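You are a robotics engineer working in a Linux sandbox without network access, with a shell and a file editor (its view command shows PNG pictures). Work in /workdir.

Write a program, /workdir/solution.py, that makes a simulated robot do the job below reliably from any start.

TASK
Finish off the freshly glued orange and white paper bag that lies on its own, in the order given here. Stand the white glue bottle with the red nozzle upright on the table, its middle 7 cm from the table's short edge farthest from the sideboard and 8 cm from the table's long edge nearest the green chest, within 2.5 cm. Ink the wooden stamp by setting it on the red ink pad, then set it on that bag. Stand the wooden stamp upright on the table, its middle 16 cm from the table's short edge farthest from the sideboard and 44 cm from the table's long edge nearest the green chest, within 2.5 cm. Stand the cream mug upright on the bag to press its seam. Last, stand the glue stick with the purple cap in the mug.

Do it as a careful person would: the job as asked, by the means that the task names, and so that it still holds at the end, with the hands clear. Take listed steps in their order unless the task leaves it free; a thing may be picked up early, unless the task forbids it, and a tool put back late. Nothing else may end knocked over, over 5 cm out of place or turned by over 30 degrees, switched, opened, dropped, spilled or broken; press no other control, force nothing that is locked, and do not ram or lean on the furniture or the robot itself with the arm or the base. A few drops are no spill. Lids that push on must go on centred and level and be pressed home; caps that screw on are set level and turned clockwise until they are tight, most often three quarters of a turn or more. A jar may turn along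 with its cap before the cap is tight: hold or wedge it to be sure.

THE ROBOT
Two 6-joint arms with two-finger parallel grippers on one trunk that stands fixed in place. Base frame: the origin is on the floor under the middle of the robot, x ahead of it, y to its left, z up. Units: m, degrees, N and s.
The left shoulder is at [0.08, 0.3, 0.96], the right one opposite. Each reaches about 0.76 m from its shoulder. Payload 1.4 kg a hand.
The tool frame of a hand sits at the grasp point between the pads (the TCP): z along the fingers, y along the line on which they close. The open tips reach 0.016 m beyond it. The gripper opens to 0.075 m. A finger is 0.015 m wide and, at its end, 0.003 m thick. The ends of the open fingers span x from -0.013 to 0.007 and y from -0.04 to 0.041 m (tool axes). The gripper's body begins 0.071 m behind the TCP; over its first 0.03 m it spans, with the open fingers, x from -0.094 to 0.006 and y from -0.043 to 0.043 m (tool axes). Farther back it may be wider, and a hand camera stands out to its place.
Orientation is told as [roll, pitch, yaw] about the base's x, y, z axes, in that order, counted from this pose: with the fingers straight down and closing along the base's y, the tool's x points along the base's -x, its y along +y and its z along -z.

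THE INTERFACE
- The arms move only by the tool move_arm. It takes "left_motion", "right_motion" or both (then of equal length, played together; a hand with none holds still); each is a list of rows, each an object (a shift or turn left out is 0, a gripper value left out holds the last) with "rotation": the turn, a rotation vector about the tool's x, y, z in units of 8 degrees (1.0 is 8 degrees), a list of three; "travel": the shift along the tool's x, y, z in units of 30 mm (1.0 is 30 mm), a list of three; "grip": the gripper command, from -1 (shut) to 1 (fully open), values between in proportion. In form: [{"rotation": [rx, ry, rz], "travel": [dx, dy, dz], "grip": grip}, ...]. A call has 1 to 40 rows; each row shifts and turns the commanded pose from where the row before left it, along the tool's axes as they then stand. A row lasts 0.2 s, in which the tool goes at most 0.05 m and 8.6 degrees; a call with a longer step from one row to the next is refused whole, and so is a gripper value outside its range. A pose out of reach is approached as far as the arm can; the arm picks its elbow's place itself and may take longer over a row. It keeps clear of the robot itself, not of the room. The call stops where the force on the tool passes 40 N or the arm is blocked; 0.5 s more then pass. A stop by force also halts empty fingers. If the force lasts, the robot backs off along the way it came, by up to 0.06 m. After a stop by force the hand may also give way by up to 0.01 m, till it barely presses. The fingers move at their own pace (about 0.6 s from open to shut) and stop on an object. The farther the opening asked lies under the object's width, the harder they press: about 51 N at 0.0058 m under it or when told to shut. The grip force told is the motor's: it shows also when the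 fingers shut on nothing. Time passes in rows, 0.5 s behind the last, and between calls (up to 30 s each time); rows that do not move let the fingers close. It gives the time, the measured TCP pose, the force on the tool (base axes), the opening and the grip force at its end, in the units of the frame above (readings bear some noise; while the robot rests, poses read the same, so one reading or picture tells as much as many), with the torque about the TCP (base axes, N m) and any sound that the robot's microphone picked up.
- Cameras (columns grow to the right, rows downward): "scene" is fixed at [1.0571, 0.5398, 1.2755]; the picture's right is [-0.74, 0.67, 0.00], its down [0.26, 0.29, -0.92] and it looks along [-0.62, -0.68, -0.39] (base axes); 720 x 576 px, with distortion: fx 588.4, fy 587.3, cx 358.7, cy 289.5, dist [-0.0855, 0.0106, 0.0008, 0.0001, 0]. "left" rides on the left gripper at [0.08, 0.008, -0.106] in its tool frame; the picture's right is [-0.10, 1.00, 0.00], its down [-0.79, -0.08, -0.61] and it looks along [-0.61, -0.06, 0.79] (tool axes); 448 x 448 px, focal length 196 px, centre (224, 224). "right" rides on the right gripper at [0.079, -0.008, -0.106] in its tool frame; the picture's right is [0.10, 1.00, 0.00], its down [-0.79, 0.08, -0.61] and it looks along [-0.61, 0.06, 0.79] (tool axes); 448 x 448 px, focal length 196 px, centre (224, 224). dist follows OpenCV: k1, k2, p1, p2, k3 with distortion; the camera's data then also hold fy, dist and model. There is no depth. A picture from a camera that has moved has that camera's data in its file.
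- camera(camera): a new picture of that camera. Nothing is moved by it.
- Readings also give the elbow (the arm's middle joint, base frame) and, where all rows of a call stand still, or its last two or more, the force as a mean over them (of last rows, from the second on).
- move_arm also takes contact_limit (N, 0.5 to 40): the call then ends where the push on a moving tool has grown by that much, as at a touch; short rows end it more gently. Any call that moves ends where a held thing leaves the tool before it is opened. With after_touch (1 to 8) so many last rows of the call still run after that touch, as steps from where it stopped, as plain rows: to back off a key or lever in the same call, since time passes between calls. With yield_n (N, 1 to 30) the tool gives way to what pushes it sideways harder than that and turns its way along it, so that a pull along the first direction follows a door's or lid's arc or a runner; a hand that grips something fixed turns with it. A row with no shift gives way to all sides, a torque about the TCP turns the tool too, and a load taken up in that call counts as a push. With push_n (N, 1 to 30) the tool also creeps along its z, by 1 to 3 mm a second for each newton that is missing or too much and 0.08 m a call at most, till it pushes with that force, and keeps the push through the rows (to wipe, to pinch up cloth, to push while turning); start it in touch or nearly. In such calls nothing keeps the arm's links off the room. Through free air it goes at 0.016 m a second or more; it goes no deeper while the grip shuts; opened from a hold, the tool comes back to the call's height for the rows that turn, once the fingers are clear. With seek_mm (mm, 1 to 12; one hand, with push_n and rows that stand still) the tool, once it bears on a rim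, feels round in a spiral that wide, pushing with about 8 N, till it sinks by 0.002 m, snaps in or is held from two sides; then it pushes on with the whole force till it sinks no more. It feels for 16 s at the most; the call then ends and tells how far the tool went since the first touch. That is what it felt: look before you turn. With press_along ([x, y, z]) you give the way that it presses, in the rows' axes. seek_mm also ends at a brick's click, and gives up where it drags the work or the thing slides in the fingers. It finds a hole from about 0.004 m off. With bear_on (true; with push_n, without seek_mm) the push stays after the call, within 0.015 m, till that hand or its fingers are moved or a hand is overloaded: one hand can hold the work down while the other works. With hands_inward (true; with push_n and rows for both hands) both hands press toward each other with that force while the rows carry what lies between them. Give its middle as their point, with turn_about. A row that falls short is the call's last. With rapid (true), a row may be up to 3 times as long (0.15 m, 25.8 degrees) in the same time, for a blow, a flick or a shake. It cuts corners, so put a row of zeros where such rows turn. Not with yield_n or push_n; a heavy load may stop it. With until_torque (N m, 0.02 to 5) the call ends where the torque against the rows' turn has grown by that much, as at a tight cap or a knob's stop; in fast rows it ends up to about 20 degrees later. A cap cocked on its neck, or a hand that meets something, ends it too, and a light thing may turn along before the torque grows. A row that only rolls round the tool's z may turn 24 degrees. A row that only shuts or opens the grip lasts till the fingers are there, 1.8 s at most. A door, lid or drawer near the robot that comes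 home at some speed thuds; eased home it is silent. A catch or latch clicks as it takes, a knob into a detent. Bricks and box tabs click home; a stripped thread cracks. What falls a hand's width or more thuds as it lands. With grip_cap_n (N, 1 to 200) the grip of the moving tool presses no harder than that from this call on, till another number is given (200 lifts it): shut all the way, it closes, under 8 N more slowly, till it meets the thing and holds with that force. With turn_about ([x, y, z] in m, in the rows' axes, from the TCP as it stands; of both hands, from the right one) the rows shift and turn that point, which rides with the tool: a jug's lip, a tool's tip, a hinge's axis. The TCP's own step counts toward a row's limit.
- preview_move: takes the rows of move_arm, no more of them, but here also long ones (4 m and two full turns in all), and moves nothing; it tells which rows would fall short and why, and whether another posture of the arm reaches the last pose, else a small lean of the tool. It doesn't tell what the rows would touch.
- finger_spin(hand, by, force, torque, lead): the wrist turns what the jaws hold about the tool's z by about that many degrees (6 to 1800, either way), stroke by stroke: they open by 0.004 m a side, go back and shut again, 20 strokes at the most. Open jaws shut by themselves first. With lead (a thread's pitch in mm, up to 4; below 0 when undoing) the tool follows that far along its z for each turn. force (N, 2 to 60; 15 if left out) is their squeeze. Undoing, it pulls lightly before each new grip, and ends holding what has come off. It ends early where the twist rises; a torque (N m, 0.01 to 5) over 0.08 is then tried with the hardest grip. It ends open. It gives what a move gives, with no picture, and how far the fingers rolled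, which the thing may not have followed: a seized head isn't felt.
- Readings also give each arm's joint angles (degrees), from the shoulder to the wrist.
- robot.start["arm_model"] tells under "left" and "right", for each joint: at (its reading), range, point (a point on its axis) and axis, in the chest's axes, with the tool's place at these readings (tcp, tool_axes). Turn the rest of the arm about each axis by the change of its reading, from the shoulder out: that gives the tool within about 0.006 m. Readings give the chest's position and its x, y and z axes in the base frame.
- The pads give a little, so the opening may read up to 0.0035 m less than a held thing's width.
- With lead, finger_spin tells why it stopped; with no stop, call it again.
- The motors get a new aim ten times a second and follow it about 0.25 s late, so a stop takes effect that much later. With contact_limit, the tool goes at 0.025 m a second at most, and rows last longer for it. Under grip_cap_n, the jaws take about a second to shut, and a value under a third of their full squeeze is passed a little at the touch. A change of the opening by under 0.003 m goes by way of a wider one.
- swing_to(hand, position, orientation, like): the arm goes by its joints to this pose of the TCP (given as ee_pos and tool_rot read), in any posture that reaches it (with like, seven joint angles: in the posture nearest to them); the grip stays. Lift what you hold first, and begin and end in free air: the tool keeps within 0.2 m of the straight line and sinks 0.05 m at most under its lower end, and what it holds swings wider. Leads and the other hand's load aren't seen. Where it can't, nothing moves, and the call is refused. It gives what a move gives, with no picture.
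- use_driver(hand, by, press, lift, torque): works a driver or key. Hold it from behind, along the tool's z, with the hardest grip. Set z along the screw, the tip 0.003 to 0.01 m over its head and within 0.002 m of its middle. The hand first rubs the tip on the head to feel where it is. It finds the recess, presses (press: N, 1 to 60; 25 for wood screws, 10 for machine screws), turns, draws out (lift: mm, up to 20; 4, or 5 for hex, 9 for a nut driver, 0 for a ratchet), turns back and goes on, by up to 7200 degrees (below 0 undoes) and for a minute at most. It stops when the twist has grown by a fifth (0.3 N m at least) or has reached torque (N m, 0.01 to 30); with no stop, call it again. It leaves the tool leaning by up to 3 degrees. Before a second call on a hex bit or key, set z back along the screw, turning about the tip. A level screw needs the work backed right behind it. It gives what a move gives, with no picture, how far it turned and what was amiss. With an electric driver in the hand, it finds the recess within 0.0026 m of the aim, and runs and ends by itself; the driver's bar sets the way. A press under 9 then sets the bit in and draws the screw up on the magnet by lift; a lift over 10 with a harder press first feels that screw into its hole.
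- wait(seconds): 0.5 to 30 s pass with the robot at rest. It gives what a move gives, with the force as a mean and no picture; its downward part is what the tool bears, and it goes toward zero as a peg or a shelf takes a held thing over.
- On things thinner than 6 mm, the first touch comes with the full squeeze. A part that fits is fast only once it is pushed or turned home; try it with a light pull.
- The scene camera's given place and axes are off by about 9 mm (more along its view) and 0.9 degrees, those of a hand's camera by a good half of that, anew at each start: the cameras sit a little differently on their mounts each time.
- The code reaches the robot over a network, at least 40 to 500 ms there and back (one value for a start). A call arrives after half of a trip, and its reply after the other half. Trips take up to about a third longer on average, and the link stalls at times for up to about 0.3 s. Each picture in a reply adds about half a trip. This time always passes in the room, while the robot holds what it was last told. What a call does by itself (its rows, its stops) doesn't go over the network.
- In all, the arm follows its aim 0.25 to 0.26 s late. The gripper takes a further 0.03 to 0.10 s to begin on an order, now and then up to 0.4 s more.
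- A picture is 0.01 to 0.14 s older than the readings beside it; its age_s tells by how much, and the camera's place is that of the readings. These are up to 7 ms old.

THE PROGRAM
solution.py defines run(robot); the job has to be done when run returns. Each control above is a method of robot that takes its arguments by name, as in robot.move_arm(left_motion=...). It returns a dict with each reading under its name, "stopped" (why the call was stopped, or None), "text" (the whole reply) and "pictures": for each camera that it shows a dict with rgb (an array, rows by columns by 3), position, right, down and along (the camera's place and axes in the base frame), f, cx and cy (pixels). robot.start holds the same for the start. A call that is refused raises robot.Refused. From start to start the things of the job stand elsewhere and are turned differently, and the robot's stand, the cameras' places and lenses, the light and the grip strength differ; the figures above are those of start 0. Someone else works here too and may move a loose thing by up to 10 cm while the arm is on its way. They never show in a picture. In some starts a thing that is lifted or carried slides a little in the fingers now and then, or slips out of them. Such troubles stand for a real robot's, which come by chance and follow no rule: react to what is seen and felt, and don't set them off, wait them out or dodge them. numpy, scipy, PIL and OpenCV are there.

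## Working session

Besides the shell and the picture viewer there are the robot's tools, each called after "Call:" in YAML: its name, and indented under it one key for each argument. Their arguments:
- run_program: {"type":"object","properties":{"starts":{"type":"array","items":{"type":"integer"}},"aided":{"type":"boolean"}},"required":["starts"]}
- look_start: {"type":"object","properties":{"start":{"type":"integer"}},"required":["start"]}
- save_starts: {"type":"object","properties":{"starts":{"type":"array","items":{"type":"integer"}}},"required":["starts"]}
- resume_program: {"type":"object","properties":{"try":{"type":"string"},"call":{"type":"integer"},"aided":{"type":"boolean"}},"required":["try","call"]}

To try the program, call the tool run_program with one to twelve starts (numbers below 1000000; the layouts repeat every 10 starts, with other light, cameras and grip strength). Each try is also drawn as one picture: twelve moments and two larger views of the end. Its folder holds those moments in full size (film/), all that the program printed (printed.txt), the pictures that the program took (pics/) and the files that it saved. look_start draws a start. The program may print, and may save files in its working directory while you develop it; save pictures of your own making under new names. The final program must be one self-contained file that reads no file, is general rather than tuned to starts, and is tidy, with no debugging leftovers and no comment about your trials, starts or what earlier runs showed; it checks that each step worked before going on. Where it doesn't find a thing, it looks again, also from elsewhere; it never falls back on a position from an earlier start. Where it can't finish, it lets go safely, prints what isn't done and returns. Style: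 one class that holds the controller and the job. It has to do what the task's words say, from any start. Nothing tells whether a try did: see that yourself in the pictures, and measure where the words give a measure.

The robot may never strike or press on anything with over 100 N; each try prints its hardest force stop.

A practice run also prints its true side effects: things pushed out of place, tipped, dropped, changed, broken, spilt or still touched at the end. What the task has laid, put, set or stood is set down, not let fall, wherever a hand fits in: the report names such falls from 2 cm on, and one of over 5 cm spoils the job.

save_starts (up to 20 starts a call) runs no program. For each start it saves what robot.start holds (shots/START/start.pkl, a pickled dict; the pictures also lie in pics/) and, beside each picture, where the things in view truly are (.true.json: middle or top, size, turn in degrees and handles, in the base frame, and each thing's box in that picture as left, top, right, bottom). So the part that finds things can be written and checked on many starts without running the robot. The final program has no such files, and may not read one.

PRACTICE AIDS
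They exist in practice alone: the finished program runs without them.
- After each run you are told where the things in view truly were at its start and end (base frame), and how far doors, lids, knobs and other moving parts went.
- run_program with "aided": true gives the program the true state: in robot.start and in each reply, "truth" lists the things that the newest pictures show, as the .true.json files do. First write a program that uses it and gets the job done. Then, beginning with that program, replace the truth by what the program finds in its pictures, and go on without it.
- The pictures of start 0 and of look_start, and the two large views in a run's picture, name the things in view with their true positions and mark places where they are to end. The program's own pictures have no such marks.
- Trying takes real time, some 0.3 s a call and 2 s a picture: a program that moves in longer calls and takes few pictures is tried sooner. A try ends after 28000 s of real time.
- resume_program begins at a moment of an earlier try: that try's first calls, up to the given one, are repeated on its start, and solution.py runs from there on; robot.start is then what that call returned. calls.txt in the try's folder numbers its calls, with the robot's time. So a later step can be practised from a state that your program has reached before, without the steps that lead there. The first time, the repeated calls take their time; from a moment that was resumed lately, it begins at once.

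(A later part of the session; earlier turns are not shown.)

View /workdir/dev/order_021_a.png

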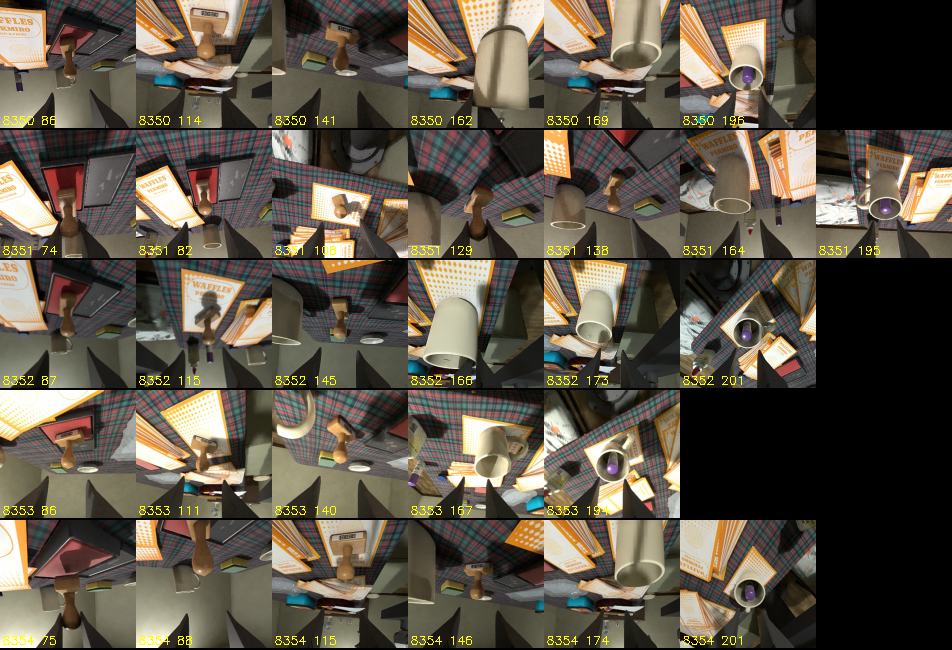

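View /workdir/dev/order_021_b.png

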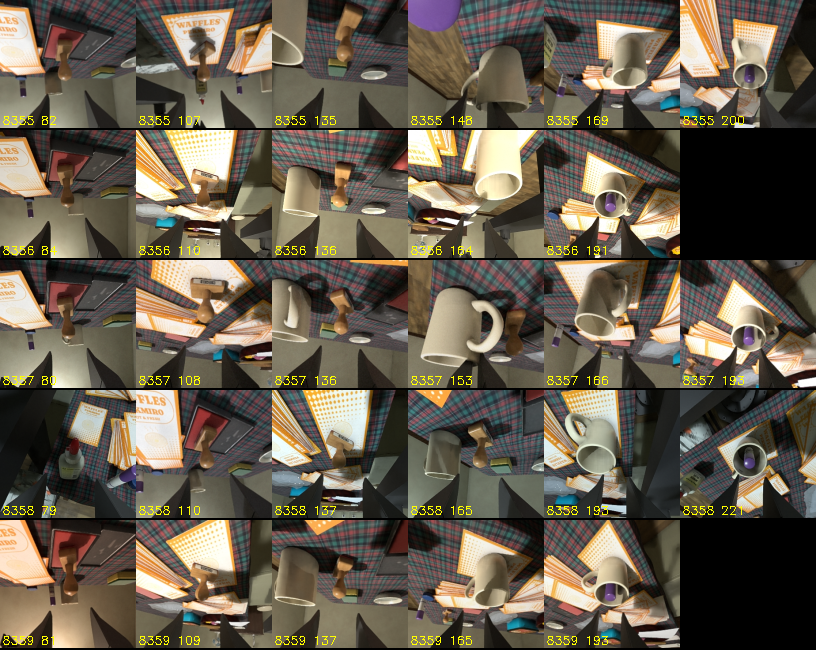

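```bash
cd /workdir && ls runs/021_start8354/pics | grep png | tr '\n' ' ' | cut -c1-1500; echo; sed -n 70,92p runs/021_start8354/calls.txt | cut -c1-200; echo; for s in runs/021_start*; do echo "$s $(grep -ci -E 'stop|slip|thud|left the' $s/calls.txt) waits $(grep -c wait $s/calls.txt)"; done
python - <<'EOF'
import glob,cv2,numpy as np
fs=[f for f in sorted(glob.glob('/workdir/runs/021_start8354/pics/*.png')) if 87<=int(f.split('/')[-1][:3])<=90]
print(fs)
ims=[cv2.imread(f) for f in fs[:2]]
cv2.imwrite('/workdir/dev/pad_8354.png',np.hstack([np.pad(i,((0,576-i.shape[0]),(0,0),(0,0))) for i in ims]))
EOF
```

```text
000_left.png 000_right.png 000_scene.png 003_left.png 006_left.png 008_left.png 010_left.png 014_right.png 017_right.png 019_right.png 022_right.png 025_scene.png 029_right.png 030_scene.png 032_right.png 034_right.png 035_scene.png 038_right.png 039_scene.png 043_right.png 044_scene.png 051_right.png 052_scene.png 057_left.png 058_scene.png 060_left.png 063_left.png 064_scene.png 067_left.png 068_scene.png 075_left.png 076_scene.png 088_left.png 089_scene.png 094_right.png 095_scene.png 097_right.png 100_right.png 101_scene.png 104_right.png 105_scene.png 108_right.png 109_scene.png 115_right.png 116_scene.png 119_right.png 120_scene.png 122_right.png 124_right.png 125_scene.png 129_right.png 130_scene.png 133_right.png 134_scene.png 146_right.png 147_scene.png 150_right.png 151_scene.png 154_right.png 156_right.png 157_scene.png 161_right.png 162_scene.png 167_right.png 168_scene.png 174_right.png 175_scene.png 179_right.png 180_scene.png 182_right.png 184_right.png 185_scene.png 188_right.png 189_scene.png 191_right.png 192_scene.png 194_right.png 195_scene.png 201_right.png 202_scene.png 204_scene.png 206_right.png 207_scene.png 209_right.png 210_scene.png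 

70 122.1 s move_arm
71 122.9 s move_arm
72 123.7 s move_arm
73 125.0 s move_arm
74 126.0 s move_arm
75 127.2 s move_arm
76 129.0 s move_arm
77 129.1 s camera
78 129.8 s camera
79 135.9 s move_arm
80 137.0 s move_arm
81 140.9 s move_arm
82 141.0 s camera
83 141.8 s camera
84 143.6 s move_arm
85 143.7 s camera
86 145.4 s move_arm
87 146.2 s move_arm
88 146.3 s camera
89 147.1 s camera
90 149.4 s move_arm
91 150.6 s move_arm
92 150.7 s camera

runs/021_start8350 0 waits 0
runs/021_start8351 0 waits 0
runs/021_start8352 0 waits 0
runs/021_start8353 0 waits 0
runs/021_start8354 0 waits 0
runs/021_start8355 0 waits 0
runs/021_start8356 0 waits 0
runs/021_start8357 0 waits 0
runs/021_start8358 0 waits 0
runs/021_start8359 0 waits 0
['/workdir/runs/021_start8354/pics/088_left.png', '/workdir/runs/021_start8354/pics/089_scene.png']
```

View /workdir/dev/pad_8354.png

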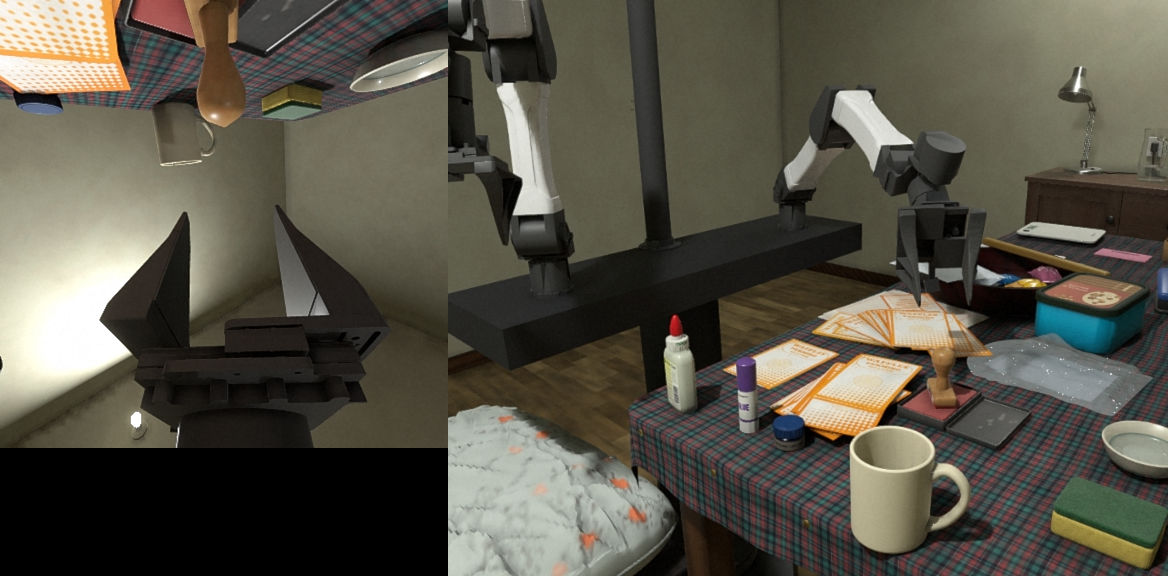

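```bash
cd /workdir && cmp solution.py dev/final_021.py
```

```text
(no output)
```

Call:
run_program:
  starts: [9140,9141,9142,9143,9144,9145,9146,9147,9148,9149]

```text
start 9140: the program ran to its end; ended at 301 s after 187 calls; force stops 0; side effects: none; picture: runs/022_start9140/film.png
truly, at the start (base frame, m): glue bottle middle [0.403, -0.238, 0.765], turned -87.0 degrees; rubber stamp middle [0.71, 0.074, 0.789], turned 0.0 degrees; ink pad top [0.653, -0.023, 0.764], turned -90.0 degrees; folded bag blank middle [0.379, -0.047, 0.751], its own corners [[0.348, 0.037, 0.751], [0.345, -0.112, 0.751], [0.33, -0.125, 0.751], [0.334, 0.038, 0.751]], 49% lying open; mug middle [0.759, -0.274, 0.797], turned 8.0 degrees; glue stick middle [0.531, -0.273, 0.798], turned 109.0 degrees; plain sheet middle [0.413, 0.433, 0.808], its own corners [[0.288, 0.411, 0.797], [0.477, 0.322, 0.811], [0.539, 0.455, 0.799], [0.349, 0.544, 0.812]], 100% lying open; pressed-flat bag blank middle [0.422, 0.299, 0.754], its own corners [[0.517, 0.281, 0.754], [0.398, 0.393, 0.754], [0.327, 0.317, 0.754], [0.447, 0.206, 0.754]], 100% lying open; printed sheet middle [0.425, 0.254, 0.753], its own corners [[0.326, 0.372, 0.753], [0.298, 0.164, 0.753], [0.524, 0.135, 0.752], [0.552, 0.343, 0.752]], 100% lying open; printed sheet middle [0.426, 0.252, 0.753], its own corners [[0.326, 0.371, 0.753], [0.3, 0.162, 0.753], [0.526, 0.134, 0.753], [0.552, 0.343, 0.753]], 100% lying open; printed sheet middle [0.419, 0.244, 0.75], its own corners [[0.314, 0.358, 0.75], [0.297, 0.149, 0.75], [0.524, 0.131, 0.75], [0.541, 0.34, 0.75]], 100% lying open; printed sheet middle [0.428, 0.251, 0.752], its own corners [[0.327, 0.369, 0.752], [0.303, 0.16, 0.752], [0.529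, 0.134, 0.752], [0.553, 0.343, 0.752]], 100% lying open; printed sheet middle [0.43, 0.256, 0.752], its own corners [[0.333, 0.377, 0.752], [0.302, 0.17, 0.752], [0.527, 0.136, 0.752], [0.558, 0.343, 0.751]], 100% lying open; printed sheet middle [0.43, 0.248, 0.751], its own corners [[0.332, 0.368, 0.751], [0.302, 0.16, 0.751], [0.528, 0.129, 0.751], [0.558, 0.337, 0.751]], 100% lying open; drink sachet middle [0.491, 0.414, 0.798], turned -91.0 degrees; drink sachet middle [0.49, 0.412, 0.789], turned -94.0 degrees
truly, at the end (base frame, m): glue bottle middle [0.374, -0.243, 0.799], turned 166.0 degrees; rubber stamp middle [0.731, -0.149, 0.789], turned -60.0 degrees; ink pad top [0.653, -0.023, 0.764], turned -90.0 degrees; folded bag blank middle [0.379, -0.047, 0.75], its own corners [[0.349, 0.038, 0.751], [0.345, -0.111, 0.751], [0.33, -0.124, 0.751], [0.335, 0.038, 0.751]], 49% lying open; mug middle [0.378, -0.025, 0.798], turned 99.0 degrees; glue stick middle [0.376, -0.044, 0.806], turned 159.0 degrees; plain sheet middle [0.413, 0.433, 0.808], its own corners [[0.288, 0.411, 0.797], [0.477, 0.322, 0.811], [0.539, 0.455, 0.799], [0.349, 0.544, 0.812]], 100% lying open; glue nozzle middle [0.373, -0.243, 0.868], turned to 0.0 degrees (shut 0.0, open 180.0); glue cap middle [0.374, -0.243, 0.849], turned 166.0 degrees; drink sachet middle [0.491, 0.414, 0.798], turned -91.0 degrees; drink sachet middle [0.49, 0.412, 0.789], turned -94.0 degrees; drink sachet middle [0.489, 0.414, 0.781], turned -88.0 degrees; drink sachet middle [0.488, 0.412, 0.773], turned -91.0 degrees; wafer pack middle [0.502, 0.52, 0.77], turned -25.0 degrees; drink sachet middle [0.487, 0.414, 0.764], turned -94.0 degrees; wooden bowl middle [0.51, 0.502, 0.781], turned -90.0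 degrees
truly, parts that move: glue nozzle turns from 0 (shut) to 180 (open) degrees: -0 at the start, -0 to -0 on the way, 0 at the end

start 9141: the program ran to its end; ended at 330 s after 196 calls; force stops 0; side effects: none; picture: runs/022_start9141/film.png
truly, at the start (base frame, m): glue bottle middle [0.488, 0.082, 0.765], turned -42.0 degrees; rubber stamp middle [0.513, 0.534, 0.789], turned 45.0 degrees; ink pad top [0.513, 0.411, 0.764], turned -45.0 degrees; folded bag blank middle [0.337, 0.199, 0.751], its own corners [[0.255, 0.237, 0.751], [0.358, 0.13, 0.751], [0.357, 0.109, 0.751], [0.245, 0.228, 0.751]], 49% lying open; mug middle [0.691, 0.244, 0.797], turned -50.0 degrees; glue stick middle [0.568, 0.128, 0.798], turned -155.0 degrees; pressed-flat bag blank middle [0.225, 0.359, 0.754], its own corners [[0.219, 0.262, 0.752], [0.314, 0.394, 0.754], [0.231, 0.455, 0.754], [0.135, 0.323, 0.755]], 100% lying open; pressed-flat bag blank middle [0.225, 0.358, 0.753], its own corners [[0.222, 0.262, 0.751], [0.314, 0.396, 0.753], [0.229, 0.455, 0.754], [0.137, 0.32, 0.754]], 100% lying open; pressed-flat bag blank middle [0.232, 0.392, 0.757], its own corners [[0.191, 0.305, 0.757], [0.329, 0.392, 0.756], [0.274, 0.479, 0.754], [0.136, 0.392, 0.756]], 100% lying open; pressed-flat bag blank middle [0.241, 0.391, 0.755], its own corners [[0.233, 0.295, 0.753], [0.33, 0.426, 0.754], [0.248, 0.487, 0.754], [0.151, 0.357, 0.756]], 100% lying open; pressed-flat bag blank middle [0.262, 0.442, 0.768], its own corners [[0.174, 0.402, 0.77], [0.335, 0.38, 0.768], [0.349, 0.481, 0.763], [0.188, 0.504, 0.766]], 100% lying open; top blank of the fanned pile middle [0.267, 0.443, 0.769], its own corners [[0.179, 0.426, 0.771], [0.325,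 0.399, 0.769], [0.336, 0.382, 0.77], [0.176, 0.412, 0.772]], 52% lying open; pressed-flat bag blank middle [0.229, 0.421, 0.759], its own corners [[0.16, 0.353, 0.76], [0.32, 0.387, 0.759], [0.298, 0.488, 0.755], [0.139, 0.454, 0.756]], 100% lying open; pressed-flat bag blank middle [0.231, 0.42, 0.758], its own corners [[0.165, 0.349, 0.759], [0.323, 0.39, 0.758], [0.297, 0.49, 0.754], [0.139, 0.449, 0.755]], 100% lying open; pressed-flat bag blank middle [0.226, 0.423, 0.76], its own corners [[0.155, 0.358, 0.761], [0.315, 0.387, 0.761], [0.297, 0.488, 0.756], [0.137, 0.459, 0.757]], 100% lying open; pressed-flat bag blank middle [0.226, 0.428, 0.761], its own corners [[0.148, 0.37, 0.762], [0.311, 0.382, 0.762], [0.303, 0.485, 0.757], [0.141, 0.473, 0.757]], 100% lying open
truly, at the end (base frame, m): glue bottle middle [0.467, 0.057, 0.799], turned -166.0 degrees; rubber stamp middle [0.65, 0.379, 0.789], turned -35.0 degrees; ink pad top [0.513, 0.411, 0.764], turned -45.0 degrees; folded bag blank middle [0.333, 0.194, 0.75], its own corners [[0.253, 0.233, 0.751], [0.354, 0.124, 0.751], [0.352, 0.103, 0.751], [0.243, 0.224, 0.751]], 50% lying open; mug middle [0.323, 0.185, 0.798], turned -127.0 degrees; glue stick middle [0.332, 0.201, 0.806], turned -130.0 degrees; pressed-flat bag blank middle [0.27, 0.471, 0.765], its own corners [[0.184, 0.426, 0.769], [0.347, 0.412, 0.765], [0.356, 0.515, 0.759], [0.193, 0.529, 0.764]], 100% lying open; top blank of the fanned pile middle [0.267, 0.443, 0.769], its own corners [[0.179, 0.426, 0.771], [0.325, 0.399, 0.769], [0.336, 0.382, 0.77], [0.176, 0.412, 0.772]], 52% lying open; pressed-flat bag blank middle [0.262, 0.442, 0.768], its own corners [[0.174, 0.402, 0.77], [0.335, 0.38, 0.768], [0.349, 0.481, 0.763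], [0.188, 0.504, 0.766]], 100% lying open; pressed-flat bag blank middle [0.251, 0.451, 0.766], its own corners [[0.166, 0.405, 0.768], [0.328, 0.393, 0.766], [0.336, 0.496, 0.76], [0.173, 0.508, 0.763]], 100% lying open; pressed-flat bag blank middle [0.287, 0.484, 0.762], its own corners [[0.21, 0.426, 0.767], [0.373, 0.439, 0.76], [0.364, 0.542, 0.755], [0.202, 0.529, 0.761]], 100% lying open; pressed-flat bag blank middle [0.251, 0.442, 0.764], its own corners [[0.171, 0.388, 0.766], [0.334, 0.393, 0.764], [0.331, 0.496, 0.758], [0.168, 0.491, 0.762]], 100% lying open; pressed-flat bag blank middle [0.237, 0.438, 0.763], its own corners [[0.158, 0.383, 0.764], [0.321, 0.39, 0.764], [0.317, 0.492, 0.758], [0.154, 0.486, 0.76]], 100% lying open; pressed-flat bag blank middle [0.222, 0.443, 0.761], its own corners [[0.149, 0.38, 0.763], [0.31, 0.404, 0.762], [0.294, 0.506, 0.757], [0.133, 0.481, 0.758]], 100% lying open; pressed-flat bag blank middle [0.226, 0.428, 0.761], its own corners [[0.148, 0.37, 0.762], [0.311, 0.382, 0.762], [0.303, 0.485, 0.757], [0.141, 0.473, 0.757]], 100% lying open; pressed-flat bag blank middle [0.226, 0.423, 0.76], its own corners [[0.155, 0.358, 0.761], [0.315, 0.387, 0.761], [0.297, 0.488, 0.756], [0.137, 0.459, 0.757]], 100% lying open
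truly, parts that move: glue nozzle turns from 0 (shut) to 180 (open) degrees: -0 at the start, -0 to -0 on the way, 0 at the end

start 9142: the program ran to its end; ended at 335 s after 183 calls; force stops 0; side effects: none; picture: runs/022_start9142/film.png
truly, at the start (base frame, m): glue bottle middle [0.353, -0.188, 0.765], turned -87.0 degrees; rubber stamp middle [0.642, 0.116, 0.789], turned 0.0 degrees; ink pad top [0.603, 0.027, 0.764], turned -90.0 degrees; folded bag blank middle [0.329, 0.003, 0.751], its own corners [[0.298, 0.087, 0.751], [0.295, -0.062, 0.751], [0.28, -0.075, 0.751], [0.284, 0.088, 0.751]], 49% lying open; mug middle [0.674, -0.219, 0.797], turned -1.0 degrees; glue stick middle [0.374, -0.124, 0.798], turned -112.0 degrees; glue nozzle middle [0.285, -0.192, 0.765], turned to -0.0 degrees (shut 0.0, open 180.0); glue cap middle [0.304, -0.19, 0.765], turned -87.0 degrees; printed sheet middle [0.376, 0.302, 0.753], its own corners [[0.276, 0.421, 0.753], [0.25, 0.212, 0.753], [0.476, 0.184, 0.753], [0.502, 0.393, 0.753]], 100% lying open; printed sheet middle [0.375, 0.303, 0.753], its own corners [[0.276, 0.422, 0.753], [0.248, 0.214, 0.753], [0.474, 0.184, 0.752], [0.502, 0.393, 0.752]], 100% lying open; printed sheet middle [0.369, 0.294, 0.75], its own corners [[0.264, 0.408, 0.75], [0.247, 0.199, 0.75], [0.474, 0.181, 0.75], [0.491, 0.39, 0.75]], 100% lying open; printed sheet middle [0.378, 0.301, 0.752], its own corners [[0.277, 0.419, 0.752], [0.253, 0.21, 0.752], [0.479, 0.184, 0.752], [0.503, 0.393, 0.752]], 100% lying open; printed sheet middle [0.38, 0.306, 0.752], its own corners [[0.283, 0.427, 0.752], [0.252, 0.219, 0.752], [0.477, 0.186, 0.752], [0.508, 0.393, 0.751]], 100% lying open; printed sheet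 middle [0.38, 0.298, 0.751], its own corners [[0.282, 0.418, 0.751], [0.253, 0.21, 0.751], [0.478, 0.179, 0.751], [0.508, 0.387, 0.751]], 100% lying open; pressed-flat bag blank middle [0.372, 0.349, 0.754], its own corners [[0.467, 0.331, 0.754], [0.348, 0.442, 0.754], [0.278, 0.367, 0.754], [0.397, 0.256, 0.754]], 100% lying open; pressed-flat bag blank middle [0.412, 0.243, 0.761], its own corners [[0.317, 0.257, 0.762], [0.44, 0.15, 0.762], [0.507, 0.228, 0.757], [0.384, 0.335, 0.757]], 100% lying open
truly, at the end (base frame, m): glue bottle middle [0.318, -0.188, 0.799], turned 46.0 degrees; rubber stamp middle [0.675, -0.097, 0.789], turned 180.0 degrees; ink pad top [0.603, 0.027, 0.764], turned -90.0 degrees; folded bag blank middle [0.33, 0.004, 0.75], its own corners [[0.299, 0.089, 0.751], [0.297, -0.06, 0.751], [0.282, -0.074, 0.751], [0.285, 0.089, 0.751]], 49% lying open; mug middle [0.348, 0.025, 0.798], turned 56.0 degrees; glue stick middle [0.333, 0.012, 0.806], turned -111.0 degrees; plain sheet middle [0.363, 0.483, 0.808], its own corners [[0.238, 0.461, 0.797], [0.427, 0.372, 0.811], [0.489, 0.505, 0.799], [0.299, 0.594, 0.812]], 100% lying open; drink sachet middle [0.441, 0.464, 0.798], turned -91.0 degrees; drink sachet middle [0.44, 0.462, 0.789], turned -94.0 degrees; drink sachet middle [0.439, 0.464, 0.781], turned -88.0 degrees; drink sachet middle [0.438, 0.462, 0.773], turned -91.0 degrees; drink sachet middle [0.437, 0.464, 0.764], turned -94.0 degrees; wooden bowl middle [0.46, 0.552, 0.781], turned -90.0 degrees; pressed-flat bag blank middle [0.372, 0.349, 0.754], its own corners [[0.467, 0.331, 0.754], [0.348, 0.442, 0.754], [0.278, 0.367, 0.754], [0.397, 0.256, 0.754]], 100% lying open; glue nozzle middle [0.318, -0.188, 0.868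], turned to 0.0 degrees (shut 0.0, open 180.0); printed sheet middle [0.375, 0.303, 0.753], its own corners [[0.276, 0.422, 0.753], [0.248, 0.214, 0.753], [0.474, 0.184, 0.752], [0.502, 0.393, 0.752]], 100% lying open
truly, parts that move: glue nozzle turns from 0 (shut) to 180 (open) degrees: -0 at the start, -0 to -0 on the way, 0 at the end

start 9143: the program ran to its end; ended at 299 s after 177 calls; force stops 0; side effects: none; picture: runs/022_start9143/film.png
truly, at the start (base frame, m): glue bottle middle [0.353, -0.288, 0.765], turned -87.0 degrees; rubber stamp middle [0.6, 0.02, 0.789], turned 0.0 degrees; ink pad top [0.603, -0.073, 0.764], turned -90.0 degrees; folded bag blank middle [0.329, -0.097, 0.751], its own corners [[0.298, -0.013, 0.751], [0.295, -0.162, 0.751], [0.28, -0.175, 0.751], [0.284, -0.012, 0.751]], 49% lying open; mug middle [0.595, -0.314, 0.797], turned 85.0 degrees; glue stick middle [0.451, -0.341, 0.798], turned -92.0 degrees; drink sachet middle [0.441, 0.364, 0.798], turned -91.0 degrees; plain sheet middle [0.363, 0.383, 0.808], its own corners [[0.238, 0.361, 0.797], [0.427, 0.272, 0.811], [0.489, 0.405, 0.799], [0.299, 0.494, 0.812]], 100% lying open; drink sachet middle [0.44, 0.362, 0.789], turned -94.0 degrees; drink sachet middle [0.439, 0.364, 0.781], turned -88.0 degrees; drink sachet middle [0.438, 0.362, 0.773], turned -91.0 degrees; pressed-flat bag blank middle [0.372, 0.249, 0.754], its own corners [[0.467, 0.231, 0.754], [0.348, 0.343, 0.754], [0.277, 0.267, 0.754], [0.397, 0.156, 0.754]], 100% lying open; drink sachet middle [0.437, 0.364, 0.764], turned -94.0 degrees; glue cap middle [0.304, -0.29, 0.765], turned -87.0 degrees; jar lid middle [0.503, -0.269, 0.775], turned 59.0 degrees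; glue nozzle middle [0.285, -0.292, 0.765], turned to -0.0 degrees (shut 0.0, open 180.0)
truly, at the end (base frame, m): glue bottle middle [0.322, -0.291, 0.799], turned 13.0 degrees; rubber stamp middle [0.679, -0.199, 0.789], turned -138.0 degrees; ink pad top [0.603, -0.072, 0.764], turned -90.0 degrees; folded bag blank middle [0.328, -0.097, 0.75], its own corners [[0.297, -0.013, 0.751], [0.294, -0.162, 0.751], [0.279, -0.175, 0.751], [0.283, -0.012, 0.751]], 49% lying open; mug middle [0.324, -0.083, 0.798], turned 118.0 degrees; glue stick middle [0.327, -0.101, 0.806], turned -92.0 degrees; glue nozzle middle [0.323, -0.291, 0.868], turned to 0.0 degrees (shut 0.0, open 180.0); plain sheet middle [0.363, 0.383, 0.808], its own corners [[0.238, 0.361, 0.797], [0.427, 0.272, 0.811], [0.489, 0.405, 0.799], [0.299, 0.494, 0.812]], 100% lying open; glue cap middle [0.322, -0.291, 0.849], turned 13.0 degrees; cracker pack middle [0.378, 0.455, 0.777], turned -15.0 degrees; wafer pack middle [0.452, 0.47, 0.77], turned -25.0 degrees; drink sachet middle [0.441, 0.364, 0.798], turned -91.0 degrees; wooden bowl middle [0.46, 0.452, 0.781], turned -90.0 degrees; drink sachet middle [0.44, 0.362, 0.789], turned -94.0 degrees; drink sachet middle [0.439, 0.364, 0.781], turned -88.0 degrees; drink sachet middle [0.438, 0.362, 0.773], turned -91.0 degrees
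truly, parts that move: glue nozzle turns from 0 (shut) to 180 (open) degrees: -0 at the start, -0 to -0 on the way, 0 at the end

start 9144: the program ran to its end; ended at 338 s after 190 calls; force stops 0; side effects: none; picture: runs/022_start9144/film.png
truly, at the start (base frame, m): glue bottle middle [0.403, -0.288, 0.765], turned -87.0 degrees; rubber stamp middle [0.675, 0.018, 0.789], turned 0.0 degrees; ink pad top [0.653, -0.073, 0.764], turned -90.0 degrees; folded bag blank middle [0.379, -0.097, 0.751], its own corners [[0.348, -0.013, 0.751], [0.345, -0.162, 0.751], [0.33, -0.175, 0.751], [0.334, -0.012, 0.751]], 49% lying open; mug middle [0.753, -0.319, 0.797], turned 19.0 degrees; glue stick middle [0.488, -0.274, 0.798], turned 10.0 degrees; plain sheet middle [0.413, 0.383, 0.808], its own corners [[0.288, 0.361, 0.797], [0.477, 0.272, 0.811], [0.539, 0.405, 0.799], [0.349, 0.494, 0.812]], 100% lying open; glue nozzle middle [0.335, -0.292, 0.765], turned to -0.0 degrees (shut 0.0, open 180.0); glue cap middle [0.354, -0.29, 0.765], turned -87.0 degrees; pressed-flat bag blank middle [0.422, 0.249, 0.754], its own corners [[0.517, 0.231, 0.754], [0.398, 0.342, 0.754], [0.328, 0.267, 0.754], [0.447, 0.156, 0.754]], 100% lying open; drink sachet middle [0.491, 0.364, 0.798], turned -91.0 degrees; drink sachet middle [0.49, 0.362, 0.789], turned -94.0 degrees; drink sachet middle [0.489, 0.364, 0.781], turned -88.0 degrees; printed sheet middle [0.425, 0.203, 0.753], its own corners [[0.326, 0.322, 0.753], [0.298, 0.114, 0.753], [0.524, 0.084, 0.752], [0.552, 0.293, 0.752]], 100% lying open; printed sheet middle [0.426, 0.202, 0.753], its own corners [[0.326, 0.321, 0.753], [0.3, 0.112, 0.753], [0.526, 0.084, 0.753], [0.552, 0.293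, 0.753]], 100% lying open; printed sheet middle [0.43, 0.206, 0.752], its own corners [[0.333, 0.327, 0.752], [0.302, 0.119, 0.752], [0.527, 0.086, 0.752], [0.558, 0.293, 0.751]], 100% lying open
truly, at the end (base frame, m): glue bottle middle [0.372, -0.289, 0.799], turned 166.0 degrees; rubber stamp middle [0.731, -0.196, 0.789], turned 76.0 degrees; ink pad top [0.653, -0.073, 0.764], turned -90.0 degrees; folded bag blank middle [0.379, -0.099, 0.75], its own corners [[0.349, -0.015, 0.751], [0.346, -0.164, 0.751], [0.33, -0.177, 0.751], [0.335, -0.014, 0.751]], 48% lying open; mug middle [0.391, -0.077, 0.798], turned 74.0 degrees; glue stick middle [0.385, -0.094, 0.806], turned 71.0 degrees; glue nozzle middle [0.371, -0.288, 0.868], turned to 0.0 degrees (shut 0.0, open 180.0); glue cap middle [0.372, -0.289, 0.849], turned 166.0 degrees; plain sheet middle [0.413, 0.383, 0.808], its own corners [[0.288, 0.361, 0.797], [0.477, 0.272, 0.811], [0.539, 0.405, 0.799], [0.349, 0.494, 0.812]], 100% lying open; cracker pack middle [0.428, 0.455, 0.777], turned -15.0 degrees; wafer pack middle [0.502, 0.47, 0.77], turned -25.0 degrees; drink sachet middle [0.491, 0.364, 0.798], turned -91.0 degrees; drink sachet middle [0.49, 0.362, 0.789], turned -94.0 degrees; wooden bowl middle [0.51, 0.452, 0.781], turned -90.0 degrees; drink sachet middle [0.489, 0.364, 0.781], turned -88.0 degrees; wooden stick middle [0.562, 0.529, 0.82], turned -22.0 degrees
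truly, parts that move: glue nozzle turns from 0 (shut) to 180 (open) degrees: -0 at the start, -0 to -0 on the way, 0 at the end

start 9145: the program ran to its end; ended at 150 s after 58 calls; force stops 0; side effects: none; picture: runs/022_start9145/film.png
truly, at the start (base frame, m): glue bottle middle [0.353, -0.188, 0.765], turned -87.0 degrees; rubber stamp middle [0.629, 0.111, 0.789], turned 0.0 degrees; ink pad top [0.603, 0.027, 0.764], turned -90.0 degrees; folded bag blank middle [0.329, 0.003, 0.751], its own corners [[0.298, 0.087, 0.751], [0.295, -0.062, 0.751], [0.28, -0.075, 0.751], [0.284, 0.088, 0.751]], 49% lying open; mug middle [0.639, -0.21, 0.797], turned -78.0 degrees; glue stick middle [0.503, -0.225, 0.798], turned -139.0 degrees; printed sheet middle [0.376, 0.302, 0.753], its own corners [[0.276, 0.421, 0.753], [0.25, 0.212, 0.753], [0.476, 0.184, 0.753], [0.502, 0.393, 0.753]], 100% lying open; pressed-flat bag blank middle [0.42, 0.256, 0.761], its own corners [[0.324, 0.263, 0.763], [0.455, 0.167, 0.762], [0.516, 0.25, 0.757], [0.385, 0.346, 0.758]], 100% lying open; printed sheet middle [0.375, 0.304, 0.753], its own corners [[0.276, 0.422, 0.753], [0.248, 0.214, 0.753], [0.474, 0.185, 0.752], [0.502, 0.393, 0.752]], 100% lying open; printed sheet middle [0.378, 0.301, 0.752], its own corners [[0.277, 0.419, 0.752], [0.253, 0.21, 0.752], [0.479, 0.184, 0.752], [0.503, 0.393, 0.752]], 100% lying open; printed sheet middle [0.38, 0.306, 0.752], its own corners [[0.283, 0.427, 0.752], [0.252, 0.22, 0.752], [0.477, 0.186, 0.752], [0.508, 0.393, 0.751]], 100% lying open; printed sheet middle [0.38, 0.298, 0.751], its own corners [[0.282, 0.418, 0.751], [0.252, 0.21, 0.751], [0.478, 0.179, 0.751], [0.508, 0.387, 0.751]],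 100% lying open; printed sheet middle [0.369, 0.294, 0.75], its own corners [[0.264, 0.408, 0.75], [0.247, 0.199, 0.75], [0.474, 0.181, 0.75], [0.491, 0.39, 0.75]], 100% lying open; pressed-flat bag blank middle [0.412, 0.243, 0.761], its own corners [[0.317, 0.257, 0.762], [0.44, 0.15, 0.762], [0.507, 0.228, 0.757], [0.384, 0.335, 0.757]], 100% lying open; pressed-flat bag blank middle [0.428, 0.242, 0.763], its own corners [[0.333, 0.259, 0.764], [0.452, 0.149, 0.764], [0.522, 0.224, 0.758], [0.403, 0.335, 0.76]], 100% lying open; pressed-flat bag blank middle [0.409, 0.239, 0.76], its own corners [[0.313, 0.243, 0.761], [0.447, 0.151, 0.761], [0.505, 0.235, 0.756], [0.371, 0.328, 0.757]], 100% lying open
truly, at the end (base frame, m): glue bottle middle [0.353, -0.188, 0.765], turned -87.0 degrees; rubber stamp middle [0.629, 0.111, 0.789], turned 0.0 degrees; ink pad top [0.603, 0.027, 0.764], turned -90.0 degrees; folded bag blank middle [0.329, 0.003, 0.751], its own corners [[0.298, 0.087, 0.751], [0.295, -0.062, 0.751], [0.28, -0.075, 0.751], [0.284, 0.088, 0.751]], 49% lying open; mug middle [0.639, -0.21, 0.797], turned -78.0 degrees; glue stick middle [0.503, -0.225, 0.798], turned -139.0 degrees; plain sheet middle [0.363, 0.483, 0.808], its own corners [[0.238, 0.461, 0.797], [0.427, 0.372, 0.811], [0.489, 0.505, 0.799], [0.299, 0.594, 0.812]], 100% lying open; drink sachet middle [0.44, 0.462, 0.789], turned -94.0 degrees; drink sachet middle [0.439, 0.464, 0.781], turned -88.0 degrees; drink sachet middle [0.438, 0.462, 0.773], turned -91.0 degrees; wooden bowl middle [0.46, 0.552, 0.781], turned -90.0 degrees; pressed-flat bag blank middle [0.372, 0.349, 0.754], its own corners [[0.467, 0.331, 0.754], [0.348, 0.443, 0.754], [0.277, 0.367, 0.754], [0.397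, 0.256, 0.754]], 100% lying open; printed sheet middle [0.375, 0.304, 0.753], its own corners [[0.276, 0.422, 0.753], [0.248, 0.214, 0.753], [0.474, 0.185, 0.752], [0.502, 0.393, 0.752]], 100% lying open; printed sheet middle [0.376, 0.302, 0.753], its own corners [[0.276, 0.421, 0.753], [0.25, 0.212, 0.753], [0.476, 0.184, 0.753], [0.502, 0.393, 0.753]], 100% lying open; printed sheet middle [0.38, 0.306, 0.752], its own corners [[0.283, 0.427, 0.752], [0.252, 0.22, 0.752], [0.477, 0.186, 0.752], [0.508, 0.393, 0.751]], 100% lying open; printed sheet middle [0.378, 0.301, 0.752], its own corners [[0.277, 0.419, 0.752], [0.253, 0.21, 0.752], [0.479, 0.184, 0.752], [0.503, 0.393, 0.752]], 100% lying open
truly, parts that move: glue nozzle turns from 0 (shut) to 180 (open) degrees: -0 at the start, -0 to -0 on the way, -0 at the end
Giving up: I cannot match the cameras' pictures.
Not done: stand the glue bottle at its place; ink the stamp; stamp the bag; stand the stamp at its place; stand the mug on the bag; stand the glue stick in the mug.

start 9146: the program ran to its end; ended at 343 s after 203 calls; force stops 0; side effects: none; picture: runs/022_start9146/film.png
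truly, at the start (base frame, m): glue bottle middle [0.353, -0.238, 0.765], turned -87.0 degrees; rubber stamp middle [0.66, 0.063, 0.789], turned 0.0 degrees; ink pad top [0.603, -0.023, 0.764], turned -90.0 degrees; folded bag blank middle [0.329, -0.047, 0.751], its own corners [[0.298, 0.037, 0.751], [0.295, -0.112, 0.751], [0.28, -0.125, 0.751], [0.284, 0.038, 0.751]], 49% lying open; mug middle [0.726, -0.254, 0.797], turned -40.0 degrees; glue stick middle [0.496, -0.281, 0.798], turned -143.0 degrees; plain sheet middle [0.363, 0.433, 0.808], its own corners [[0.238, 0.411, 0.797], [0.427, 0.322, 0.811], [0.489, 0.455, 0.799], [0.299, 0.544, 0.812]], 100% lying open; glue nozzle middle [0.285, -0.242, 0.765], turned to -0.0 degrees (shut 0.0, open 180.0); glue cap middle [0.304, -0.24, 0.765], turned -87.0 degrees; pressed-flat bag blank middle [0.372, 0.299, 0.754], its own corners [[0.467, 0.281, 0.754], [0.348, 0.392, 0.754], [0.278, 0.317, 0.754], [0.397, 0.206, 0.754]], 100% lying open; printed sheet middle [0.376, 0.252, 0.753], its own corners [[0.276, 0.371, 0.753], [0.25, 0.162, 0.753], [0.476, 0.134, 0.753], [0.502, 0.343, 0.753]], 100% lying open; printed sheet middle [0.375, 0.253, 0.753], its own corners [[0.276, 0.372, 0.753], [0.248, 0.164, 0.753], [0.474, 0.134, 0.752], [0.502, 0.343, 0.752]], 100% lying open; printed sheet middle [0.378, 0.251, 0.752], its own corners [[0.277, 0.369, 0.752], [0.253, 0.16, 0.752], [0.479, 0.134, 0.752], [0.503, 0.343, 0.752]], 100% lying open; drink sachet middle [0.441, 0.414, 0.798], turned -91.0 degrees; printed sheet middle [0.38, 0.256, 0.752], its own corners [[0.283, 0.377, 0.752], [0.252, 0.169, 0.752], [0.477, 0.136, 0.752], [0.508, 0.343, 0.751]], 100% lying open; printed sheet middle [0.369, 0.244,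 0.75], its own corners [[0.264, 0.358, 0.75], [0.247, 0.149, 0.75], [0.474, 0.131, 0.75], [0.491, 0.34, 0.75]], 100% lying open
truly, at the end (base frame, m): glue bottle middle [0.318, -0.239, 0.799], turned 179.0 degrees; rubber stamp middle [0.675, -0.151, 0.789], turned -136.0 degrees; ink pad top [0.603, -0.023, 0.764], turned -90.0 degrees; folded bag blank middle [0.327, -0.047, 0.75], its own corners [[0.298, 0.038, 0.751], [0.292, -0.111, 0.751], [0.276, -0.124, 0.751], [0.284, 0.039, 0.751]], 50% lying open; mug middle [0.34, -0.027, 0.798], turned 68.0 degrees; glue stick middle [0.334, -0.044, 0.806], turned -82.0 degrees; plain sheet middle [0.363, 0.433, 0.808], its own corners [[0.238, 0.411, 0.797], [0.427, 0.322, 0.811], [0.489, 0.455, 0.799], [0.299, 0.544, 0.812]], 100% lying open; drink sachet middle [0.441, 0.414, 0.798], turned -91.0 degrees; drink sachet middle [0.44, 0.412, 0.789], turned -94.0 degrees; glue nozzle middle [0.318, -0.239, 0.868], turned to 0.0 degrees (shut 0.0, open 180.0); drink sachet middle [0.439, 0.414, 0.781], turned -88.0 degrees; drink sachet middle [0.438, 0.412, 0.773], turned -91.0 degrees; glue cap middle [0.318, -0.239, 0.849], turned 179.0 degrees; wooden bowl middle [0.46, 0.502, 0.781], turned -90.0 degrees; drink sachet middle [0.437, 0.414, 0.764], turned -94.0 degrees; wooden stick middle [0.512, 0.579, 0.82], turned -22.0 degrees
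truly, parts that move: glue nozzle turns from 0 (shut) to 180 (open) degrees: -0 at the start, -0 to -0 on the way, 0 at the end

start 9147: the program ran to its end; ended at 322 s after 190 calls; force stops 0; side effects: none; picture: runs/022_start9147/film.png
truly, at the start (base frame, m): glue bottle middle [0.353, -0.238, 0.765], turned -87.0 degrees; rubber stamp middle [0.704, 0.064, 0.789], turned 0.0 degrees; ink pad top [0.603, -0.023, 0.764], turned -90.0 degrees; folded bag blank middle [0.329, -0.047, 0.751], its own corners [[0.298, 0.037, 0.751], [0.295, -0.112, 0.751], [0.28, -0.125, 0.751], [0.284, 0.038, 0.751]], 49% lying open; mug middle [0.689, -0.252, 0.797], turned 162.0 degrees; glue stick middle [0.49, -0.283, 0.798], turned -23.0 degrees; plain sheet middle [0.363, 0.433, 0.808], its own corners [[0.238, 0.411, 0.797], [0.427, 0.322, 0.811], [0.489, 0.455, 0.799], [0.299, 0.544, 0.812]], 100% lying open; pressed-flat bag blank middle [0.372, 0.299, 0.754], its own corners [[0.467, 0.281, 0.754], [0.348, 0.392, 0.754], [0.278, 0.317, 0.754], [0.397, 0.206, 0.754]], 100% lying open; glue nozzle middle [0.285, -0.242, 0.765], turned to -0.0 degrees (shut 0.0, open 180.0); printed sheet middle [0.376, 0.252, 0.753], its own corners [[0.276, 0.371, 0.753], [0.25, 0.162, 0.753], [0.476, 0.134, 0.753], [0.502, 0.343, 0.753]], 100% lying open; printed sheet middle [0.375, 0.253, 0.753], its own corners [[0.276, 0.372, 0.753], [0.248, 0.164, 0.753], [0.474, 0.134, 0.752], [0.502, 0.343, 0.752]], 100% lying open; glue cap middle [0.304, -0.24, 0.765], turned -87.0 degrees; printed sheet middle [0.378, 0.251, 0.752], its own corners [[0.277, 0.369, 0.752], [0.253, 0.16, 0.752], [0.479, 0.134, 0.752], [0.503, 0.343, 0.752]], 100% lying open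; printed sheet middle [0.38, 0.256, 0.752], its own corners [[0.283, 0.377, 0.752], [0.252, 0.169, 0.752], [0.477, 0.136, 0.752], [0.508, 0.343, 0.751]], 100% lying open; drink sachet middle [0.441, 0.414, 0.798], turned -91.0 degrees; printed sheet middle [0.369, 0.244, 0.75], its own corners [[0.264, 0.358, 0.75], [0.247, 0.149, 0.75], [0.474, 0.131, 0.75], [0.491, 0.34, 0.75]], 100% lying open
truly, at the end (base frame, m): glue bottle middle [0.318, -0.241, 0.799], turned 178.0 degrees; rubber stamp middle [0.674, -0.153, 0.789], turned -136.0 degrees; ink pad top [0.603, -0.023, 0.764], turned -90.0 degrees; folded bag blank middle [0.329, -0.047, 0.75], its own corners [[0.298, 0.037, 0.751], [0.295, -0.112, 0.751], [0.28, -0.125, 0.751], [0.284, 0.038, 0.751]], 49% lying open; mug middle [0.325, -0.034, 0.798], turned 119.0 degrees; glue stick middle [0.334, -0.051, 0.806], turned 45.0 degrees; plain sheet middle [0.363, 0.433, 0.808], its own corners [[0.238, 0.411, 0.797], [0.427, 0.322, 0.811], [0.489, 0.455, 0.799], [0.299, 0.544, 0.812]], 100% lying open; cracker pack middle [0.378, 0.505, 0.777], turned -15.0 degrees; drink sachet middle [0.441, 0.414, 0.798], turned -91.0 degrees; drink sachet middle [0.44, 0.412, 0.789], turned -94.0 degrees; drink sachet middle [0.439, 0.414, 0.781], turned -88.0 degrees; glue nozzle middle [0.318, -0.241, 0.868], turned to 0.0 degrees (shut 0.0, open 180.0); wafer pack middle [0.452, 0.52, 0.77], turned -25.0 degrees; drink sachet middle [0.438, 0.412, 0.773], turned -91.0 degrees; wooden bowl middle [0.46, 0.502, 0.781], turned -90.0 degrees; glue cap middle [0.318, -0.241, 0.849], turned 178.0 degrees
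truly, parts that move: glue nozzle turns from 0 (shut) to 180 (open) degrees: -0 at the start, -0 to -0 on the way, 0 at the end

start 9148: the program ran to its end; ended at 504 s after 257 calls; force stops 0; side effects: none; picture: runs/022_start9148/film.png
truly, at the start (base frame, m): glue bottle middle [0.303, -0.238, 0.765], turned -87.0 degrees; rubber stamp middle [0.547, 0.072, 0.789], turned 0.0 degrees; ink pad top [0.553, -0.023, 0.764], turned -90.0 degrees; folded bag blank middle [0.279, -0.047, 0.751], its own corners [[0.248, 0.037, 0.751], [0.245, -0.112, 0.751], [0.23, -0.125, 0.751], [0.234, 0.038, 0.751]], 49% lying open; mug middle [0.614, -0.266, 0.797], turned -94.0 degrees; glue stick middle [0.396, -0.237, 0.798], turned -138.0 degrees; drink sachet middle [0.391, 0.414, 0.798], turned -91.0 degrees; jar lid middle [0.453, -0.219, 0.775], turned 59.0 degrees; drink sachet middle [0.39, 0.412, 0.789], turned -94.0 degrees; pressed-flat bag blank middle [0.322, 0.299, 0.754], its own corners [[0.417, 0.281, 0.754], [0.298, 0.393, 0.754], [0.227, 0.317, 0.754], [0.347, 0.206, 0.754]], 100% lying open; drink sachet middle [0.389, 0.414, 0.781], turned -88.0 degrees; balm jar middle [0.453, -0.219, 0.764], turned 59.0 degrees; drink sachet middle [0.388, 0.412, 0.773], turned -91.0 degrees; printed sheet middle [0.33, 0.256, 0.752], its own corners [[0.233, 0.377, 0.752], [0.202, 0.17, 0.752], [0.427, 0.136, 0.752], [0.458, 0.343, 0.751]], 100% lying open; printed sheet middle [0.326, 0.252, 0.753], its own corners [[0.226, 0.371, 0.753], [0.2, 0.162, 0.753], [0.426, 0.134, 0.753], [0.452, 0.343, 0.753]], 100% lying open; printed sheet middle [0.328, 0.251, 0.752], its own corners [[0.227, 0.369, 0.752], [0.203, 0.16, 0.752], [0.429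, 0.134, 0.752], [0.453, 0.343, 0.752]], 100% lying open
truly, at the end (base frame, m): glue bottle middle [0.266, -0.241, 0.799], turned 163.0 degrees; rubber stamp middle [0.625, -0.16, 0.789], turned -179.0 degrees; ink pad top [0.553, -0.023, 0.764], turned -90.0 degrees; folded bag blank middle [0.283, -0.04, 0.75], its own corners [[0.248, 0.042, 0.751], [0.253, -0.107, 0.751], [0.238, -0.121, 0.751], [0.234, 0.042, 0.751]], 51% lying open; mug middle [0.297, -0.049, 0.798], turned -46.0 degrees; glue stick middle [0.284, -0.036, 0.806], turned -128.0 degrees; plain sheet middle [0.313, 0.433, 0.808], its own corners [[0.188, 0.411, 0.797], [0.377, 0.322, 0.811], [0.439, 0.455, 0.799], [0.249, 0.544, 0.812]], 100% lying open; cracker pack middle [0.328, 0.505, 0.777], turned -15.0 degrees; drink sachet middle [0.391, 0.414, 0.798], turned -91.0 degrees; drink sachet middle [0.39, 0.412, 0.789], turned -94.0 degrees; drink sachet middle [0.389, 0.414, 0.781], turned -88.0 degrees; wafer pack middle [0.402, 0.52, 0.77], turned -25.0 degrees; drink sachet middle [0.388, 0.412, 0.773], turned -91.0 degrees; wooden bowl middle [0.41, 0.502, 0.781], turned -90.0 degrees; glue nozzle middle [0.265, -0.241, 0.868], turned to 0.0 degrees (shut 0.0, open 180.0); glue cap middle [0.266, -0.241, 0.849], turned 163.0 degrees
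truly, parts that move: glue nozzle turns from 0 (shut) to 180 (open) degrees: -0 at the start, -0 to -0 on the way, 0 at the end

start 9149: the program ran to its end; ended at 312 s after 202 calls; force stops 0; side effects: none; picture: runs/022_start9149/film.png
truly, at the start (base frame, m): glue bottle middle [0.353, -0.238, 0.765], turned -87.0 degrees; rubber stamp middle [0.706, 0.068, 0.789], turned 0.0 degrees; ink pad top [0.603, -0.023, 0.764], turned -90.0 degrees; folded bag blank middle [0.329, -0.047, 0.751], its own corners [[0.298, 0.037, 0.751], [0.295, -0.112, 0.751], [0.28, -0.125, 0.751], [0.284, 0.038, 0.751]], 49% lying open; mug middle [0.661, -0.263, 0.797], turned -80.0 degrees; glue stick middle [0.581, -0.257, 0.798], turned -176.0 degrees; plain sheet middle [0.363, 0.433, 0.808], its own corners [[0.238, 0.411, 0.797], [0.427, 0.322, 0.811], [0.489, 0.455, 0.799], [0.299, 0.544, 0.812]], 100% lying open; glue nozzle middle [0.285, -0.242, 0.765], turned to -0.0 degrees (shut 0.0, open 180.0); glue cap middle [0.304, -0.24, 0.765], turned -87.0 degrees; pressed-flat bag blank middle [0.372, 0.299, 0.754], its own corners [[0.467, 0.281, 0.754], [0.348, 0.392, 0.754], [0.278, 0.317, 0.754], [0.397, 0.206, 0.754]], 100% lying open; printed sheet middle [0.376, 0.252, 0.753], its own corners [[0.276, 0.371, 0.753], [0.25, 0.162, 0.753], [0.476, 0.134, 0.753], [0.502, 0.343, 0.753]], 100% lying open; printed sheet middle [0.375, 0.253, 0.753], its own corners [[0.276, 0.372, 0.753], [0.248, 0.164, 0.753], [0.474, 0.134, 0.752], [0.502, 0.343, 0.752]], 100% lying open; drink sachet middle [0.441, 0.414, 0.798], turned -91.0 degrees; printed sheet middle [0.378, 0.251, 0.752], its own corners [[0.277, 0.369, 0.752], [0.253, 0.16, 0.752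], [0.479, 0.134, 0.752], [0.503, 0.343, 0.752]], 100% lying open; printed sheet middle [0.38, 0.256, 0.752], its own corners [[0.283, 0.377, 0.752], [0.252, 0.169, 0.752], [0.477, 0.136, 0.752], [0.508, 0.343, 0.751]], 100% lying open; printed sheet middle [0.369, 0.244, 0.75], its own corners [[0.264, 0.358, 0.75], [0.247, 0.149, 0.75], [0.474, 0.131, 0.75], [0.491, 0.34, 0.75]], 100% lying open
truly, at the end (base frame, m): glue bottle middle [0.319, -0.243, 0.799], turned -180.0 degrees; rubber stamp middle [0.677, -0.148, 0.789], turned -27.0 degrees; ink pad top [0.603, -0.023, 0.764], turned -90.0 degrees; folded bag blank middle [0.33, -0.047, 0.75], its own corners [[0.299, 0.038, 0.751], [0.297, -0.111, 0.751], [0.282, -0.125, 0.751], [0.285, 0.038, 0.751]], 50% lying open; mug middle [0.347, -0.055, 0.798], turned -60.0 degrees; glue stick middle [0.338, -0.04, 0.806], turned -162.0 degrees; plain sheet middle [0.363, 0.433, 0.808], its own corners [[0.238, 0.411, 0.797], [0.427, 0.322, 0.811], [0.489, 0.455, 0.799], [0.299, 0.544, 0.812]], 100% lying open; cracker pack middle [0.378, 0.505, 0.777], turned -15.0 degrees; drink sachet middle [0.441, 0.414, 0.798], turned -91.0 degrees; drink sachet middle [0.44, 0.412, 0.789], turned -94.0 degrees; glue nozzle middle [0.318, -0.243, 0.868], turned to 0.0 degrees (shut 0.0, open 180.0); drink sachet middle [0.439, 0.414, 0.781], turned -88.0 degrees; wafer pack middle [0.452, 0.52, 0.77], turned -25.0 degrees; glue cap middle [0.319, -0.243, 0.849], turned -180.0 degrees; drink sachet middle [0.438, 0.412, 0.773], turned -91.0 degrees; wooden bowl middle [0.46, 0.502, 0.781], turned -90.0 degrees
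truly, parts that move: glue nozzle turns from 0 (shut) to 180 (open) degrees: -0 at the start, -0 to -0 on the way, 0 at the end
```

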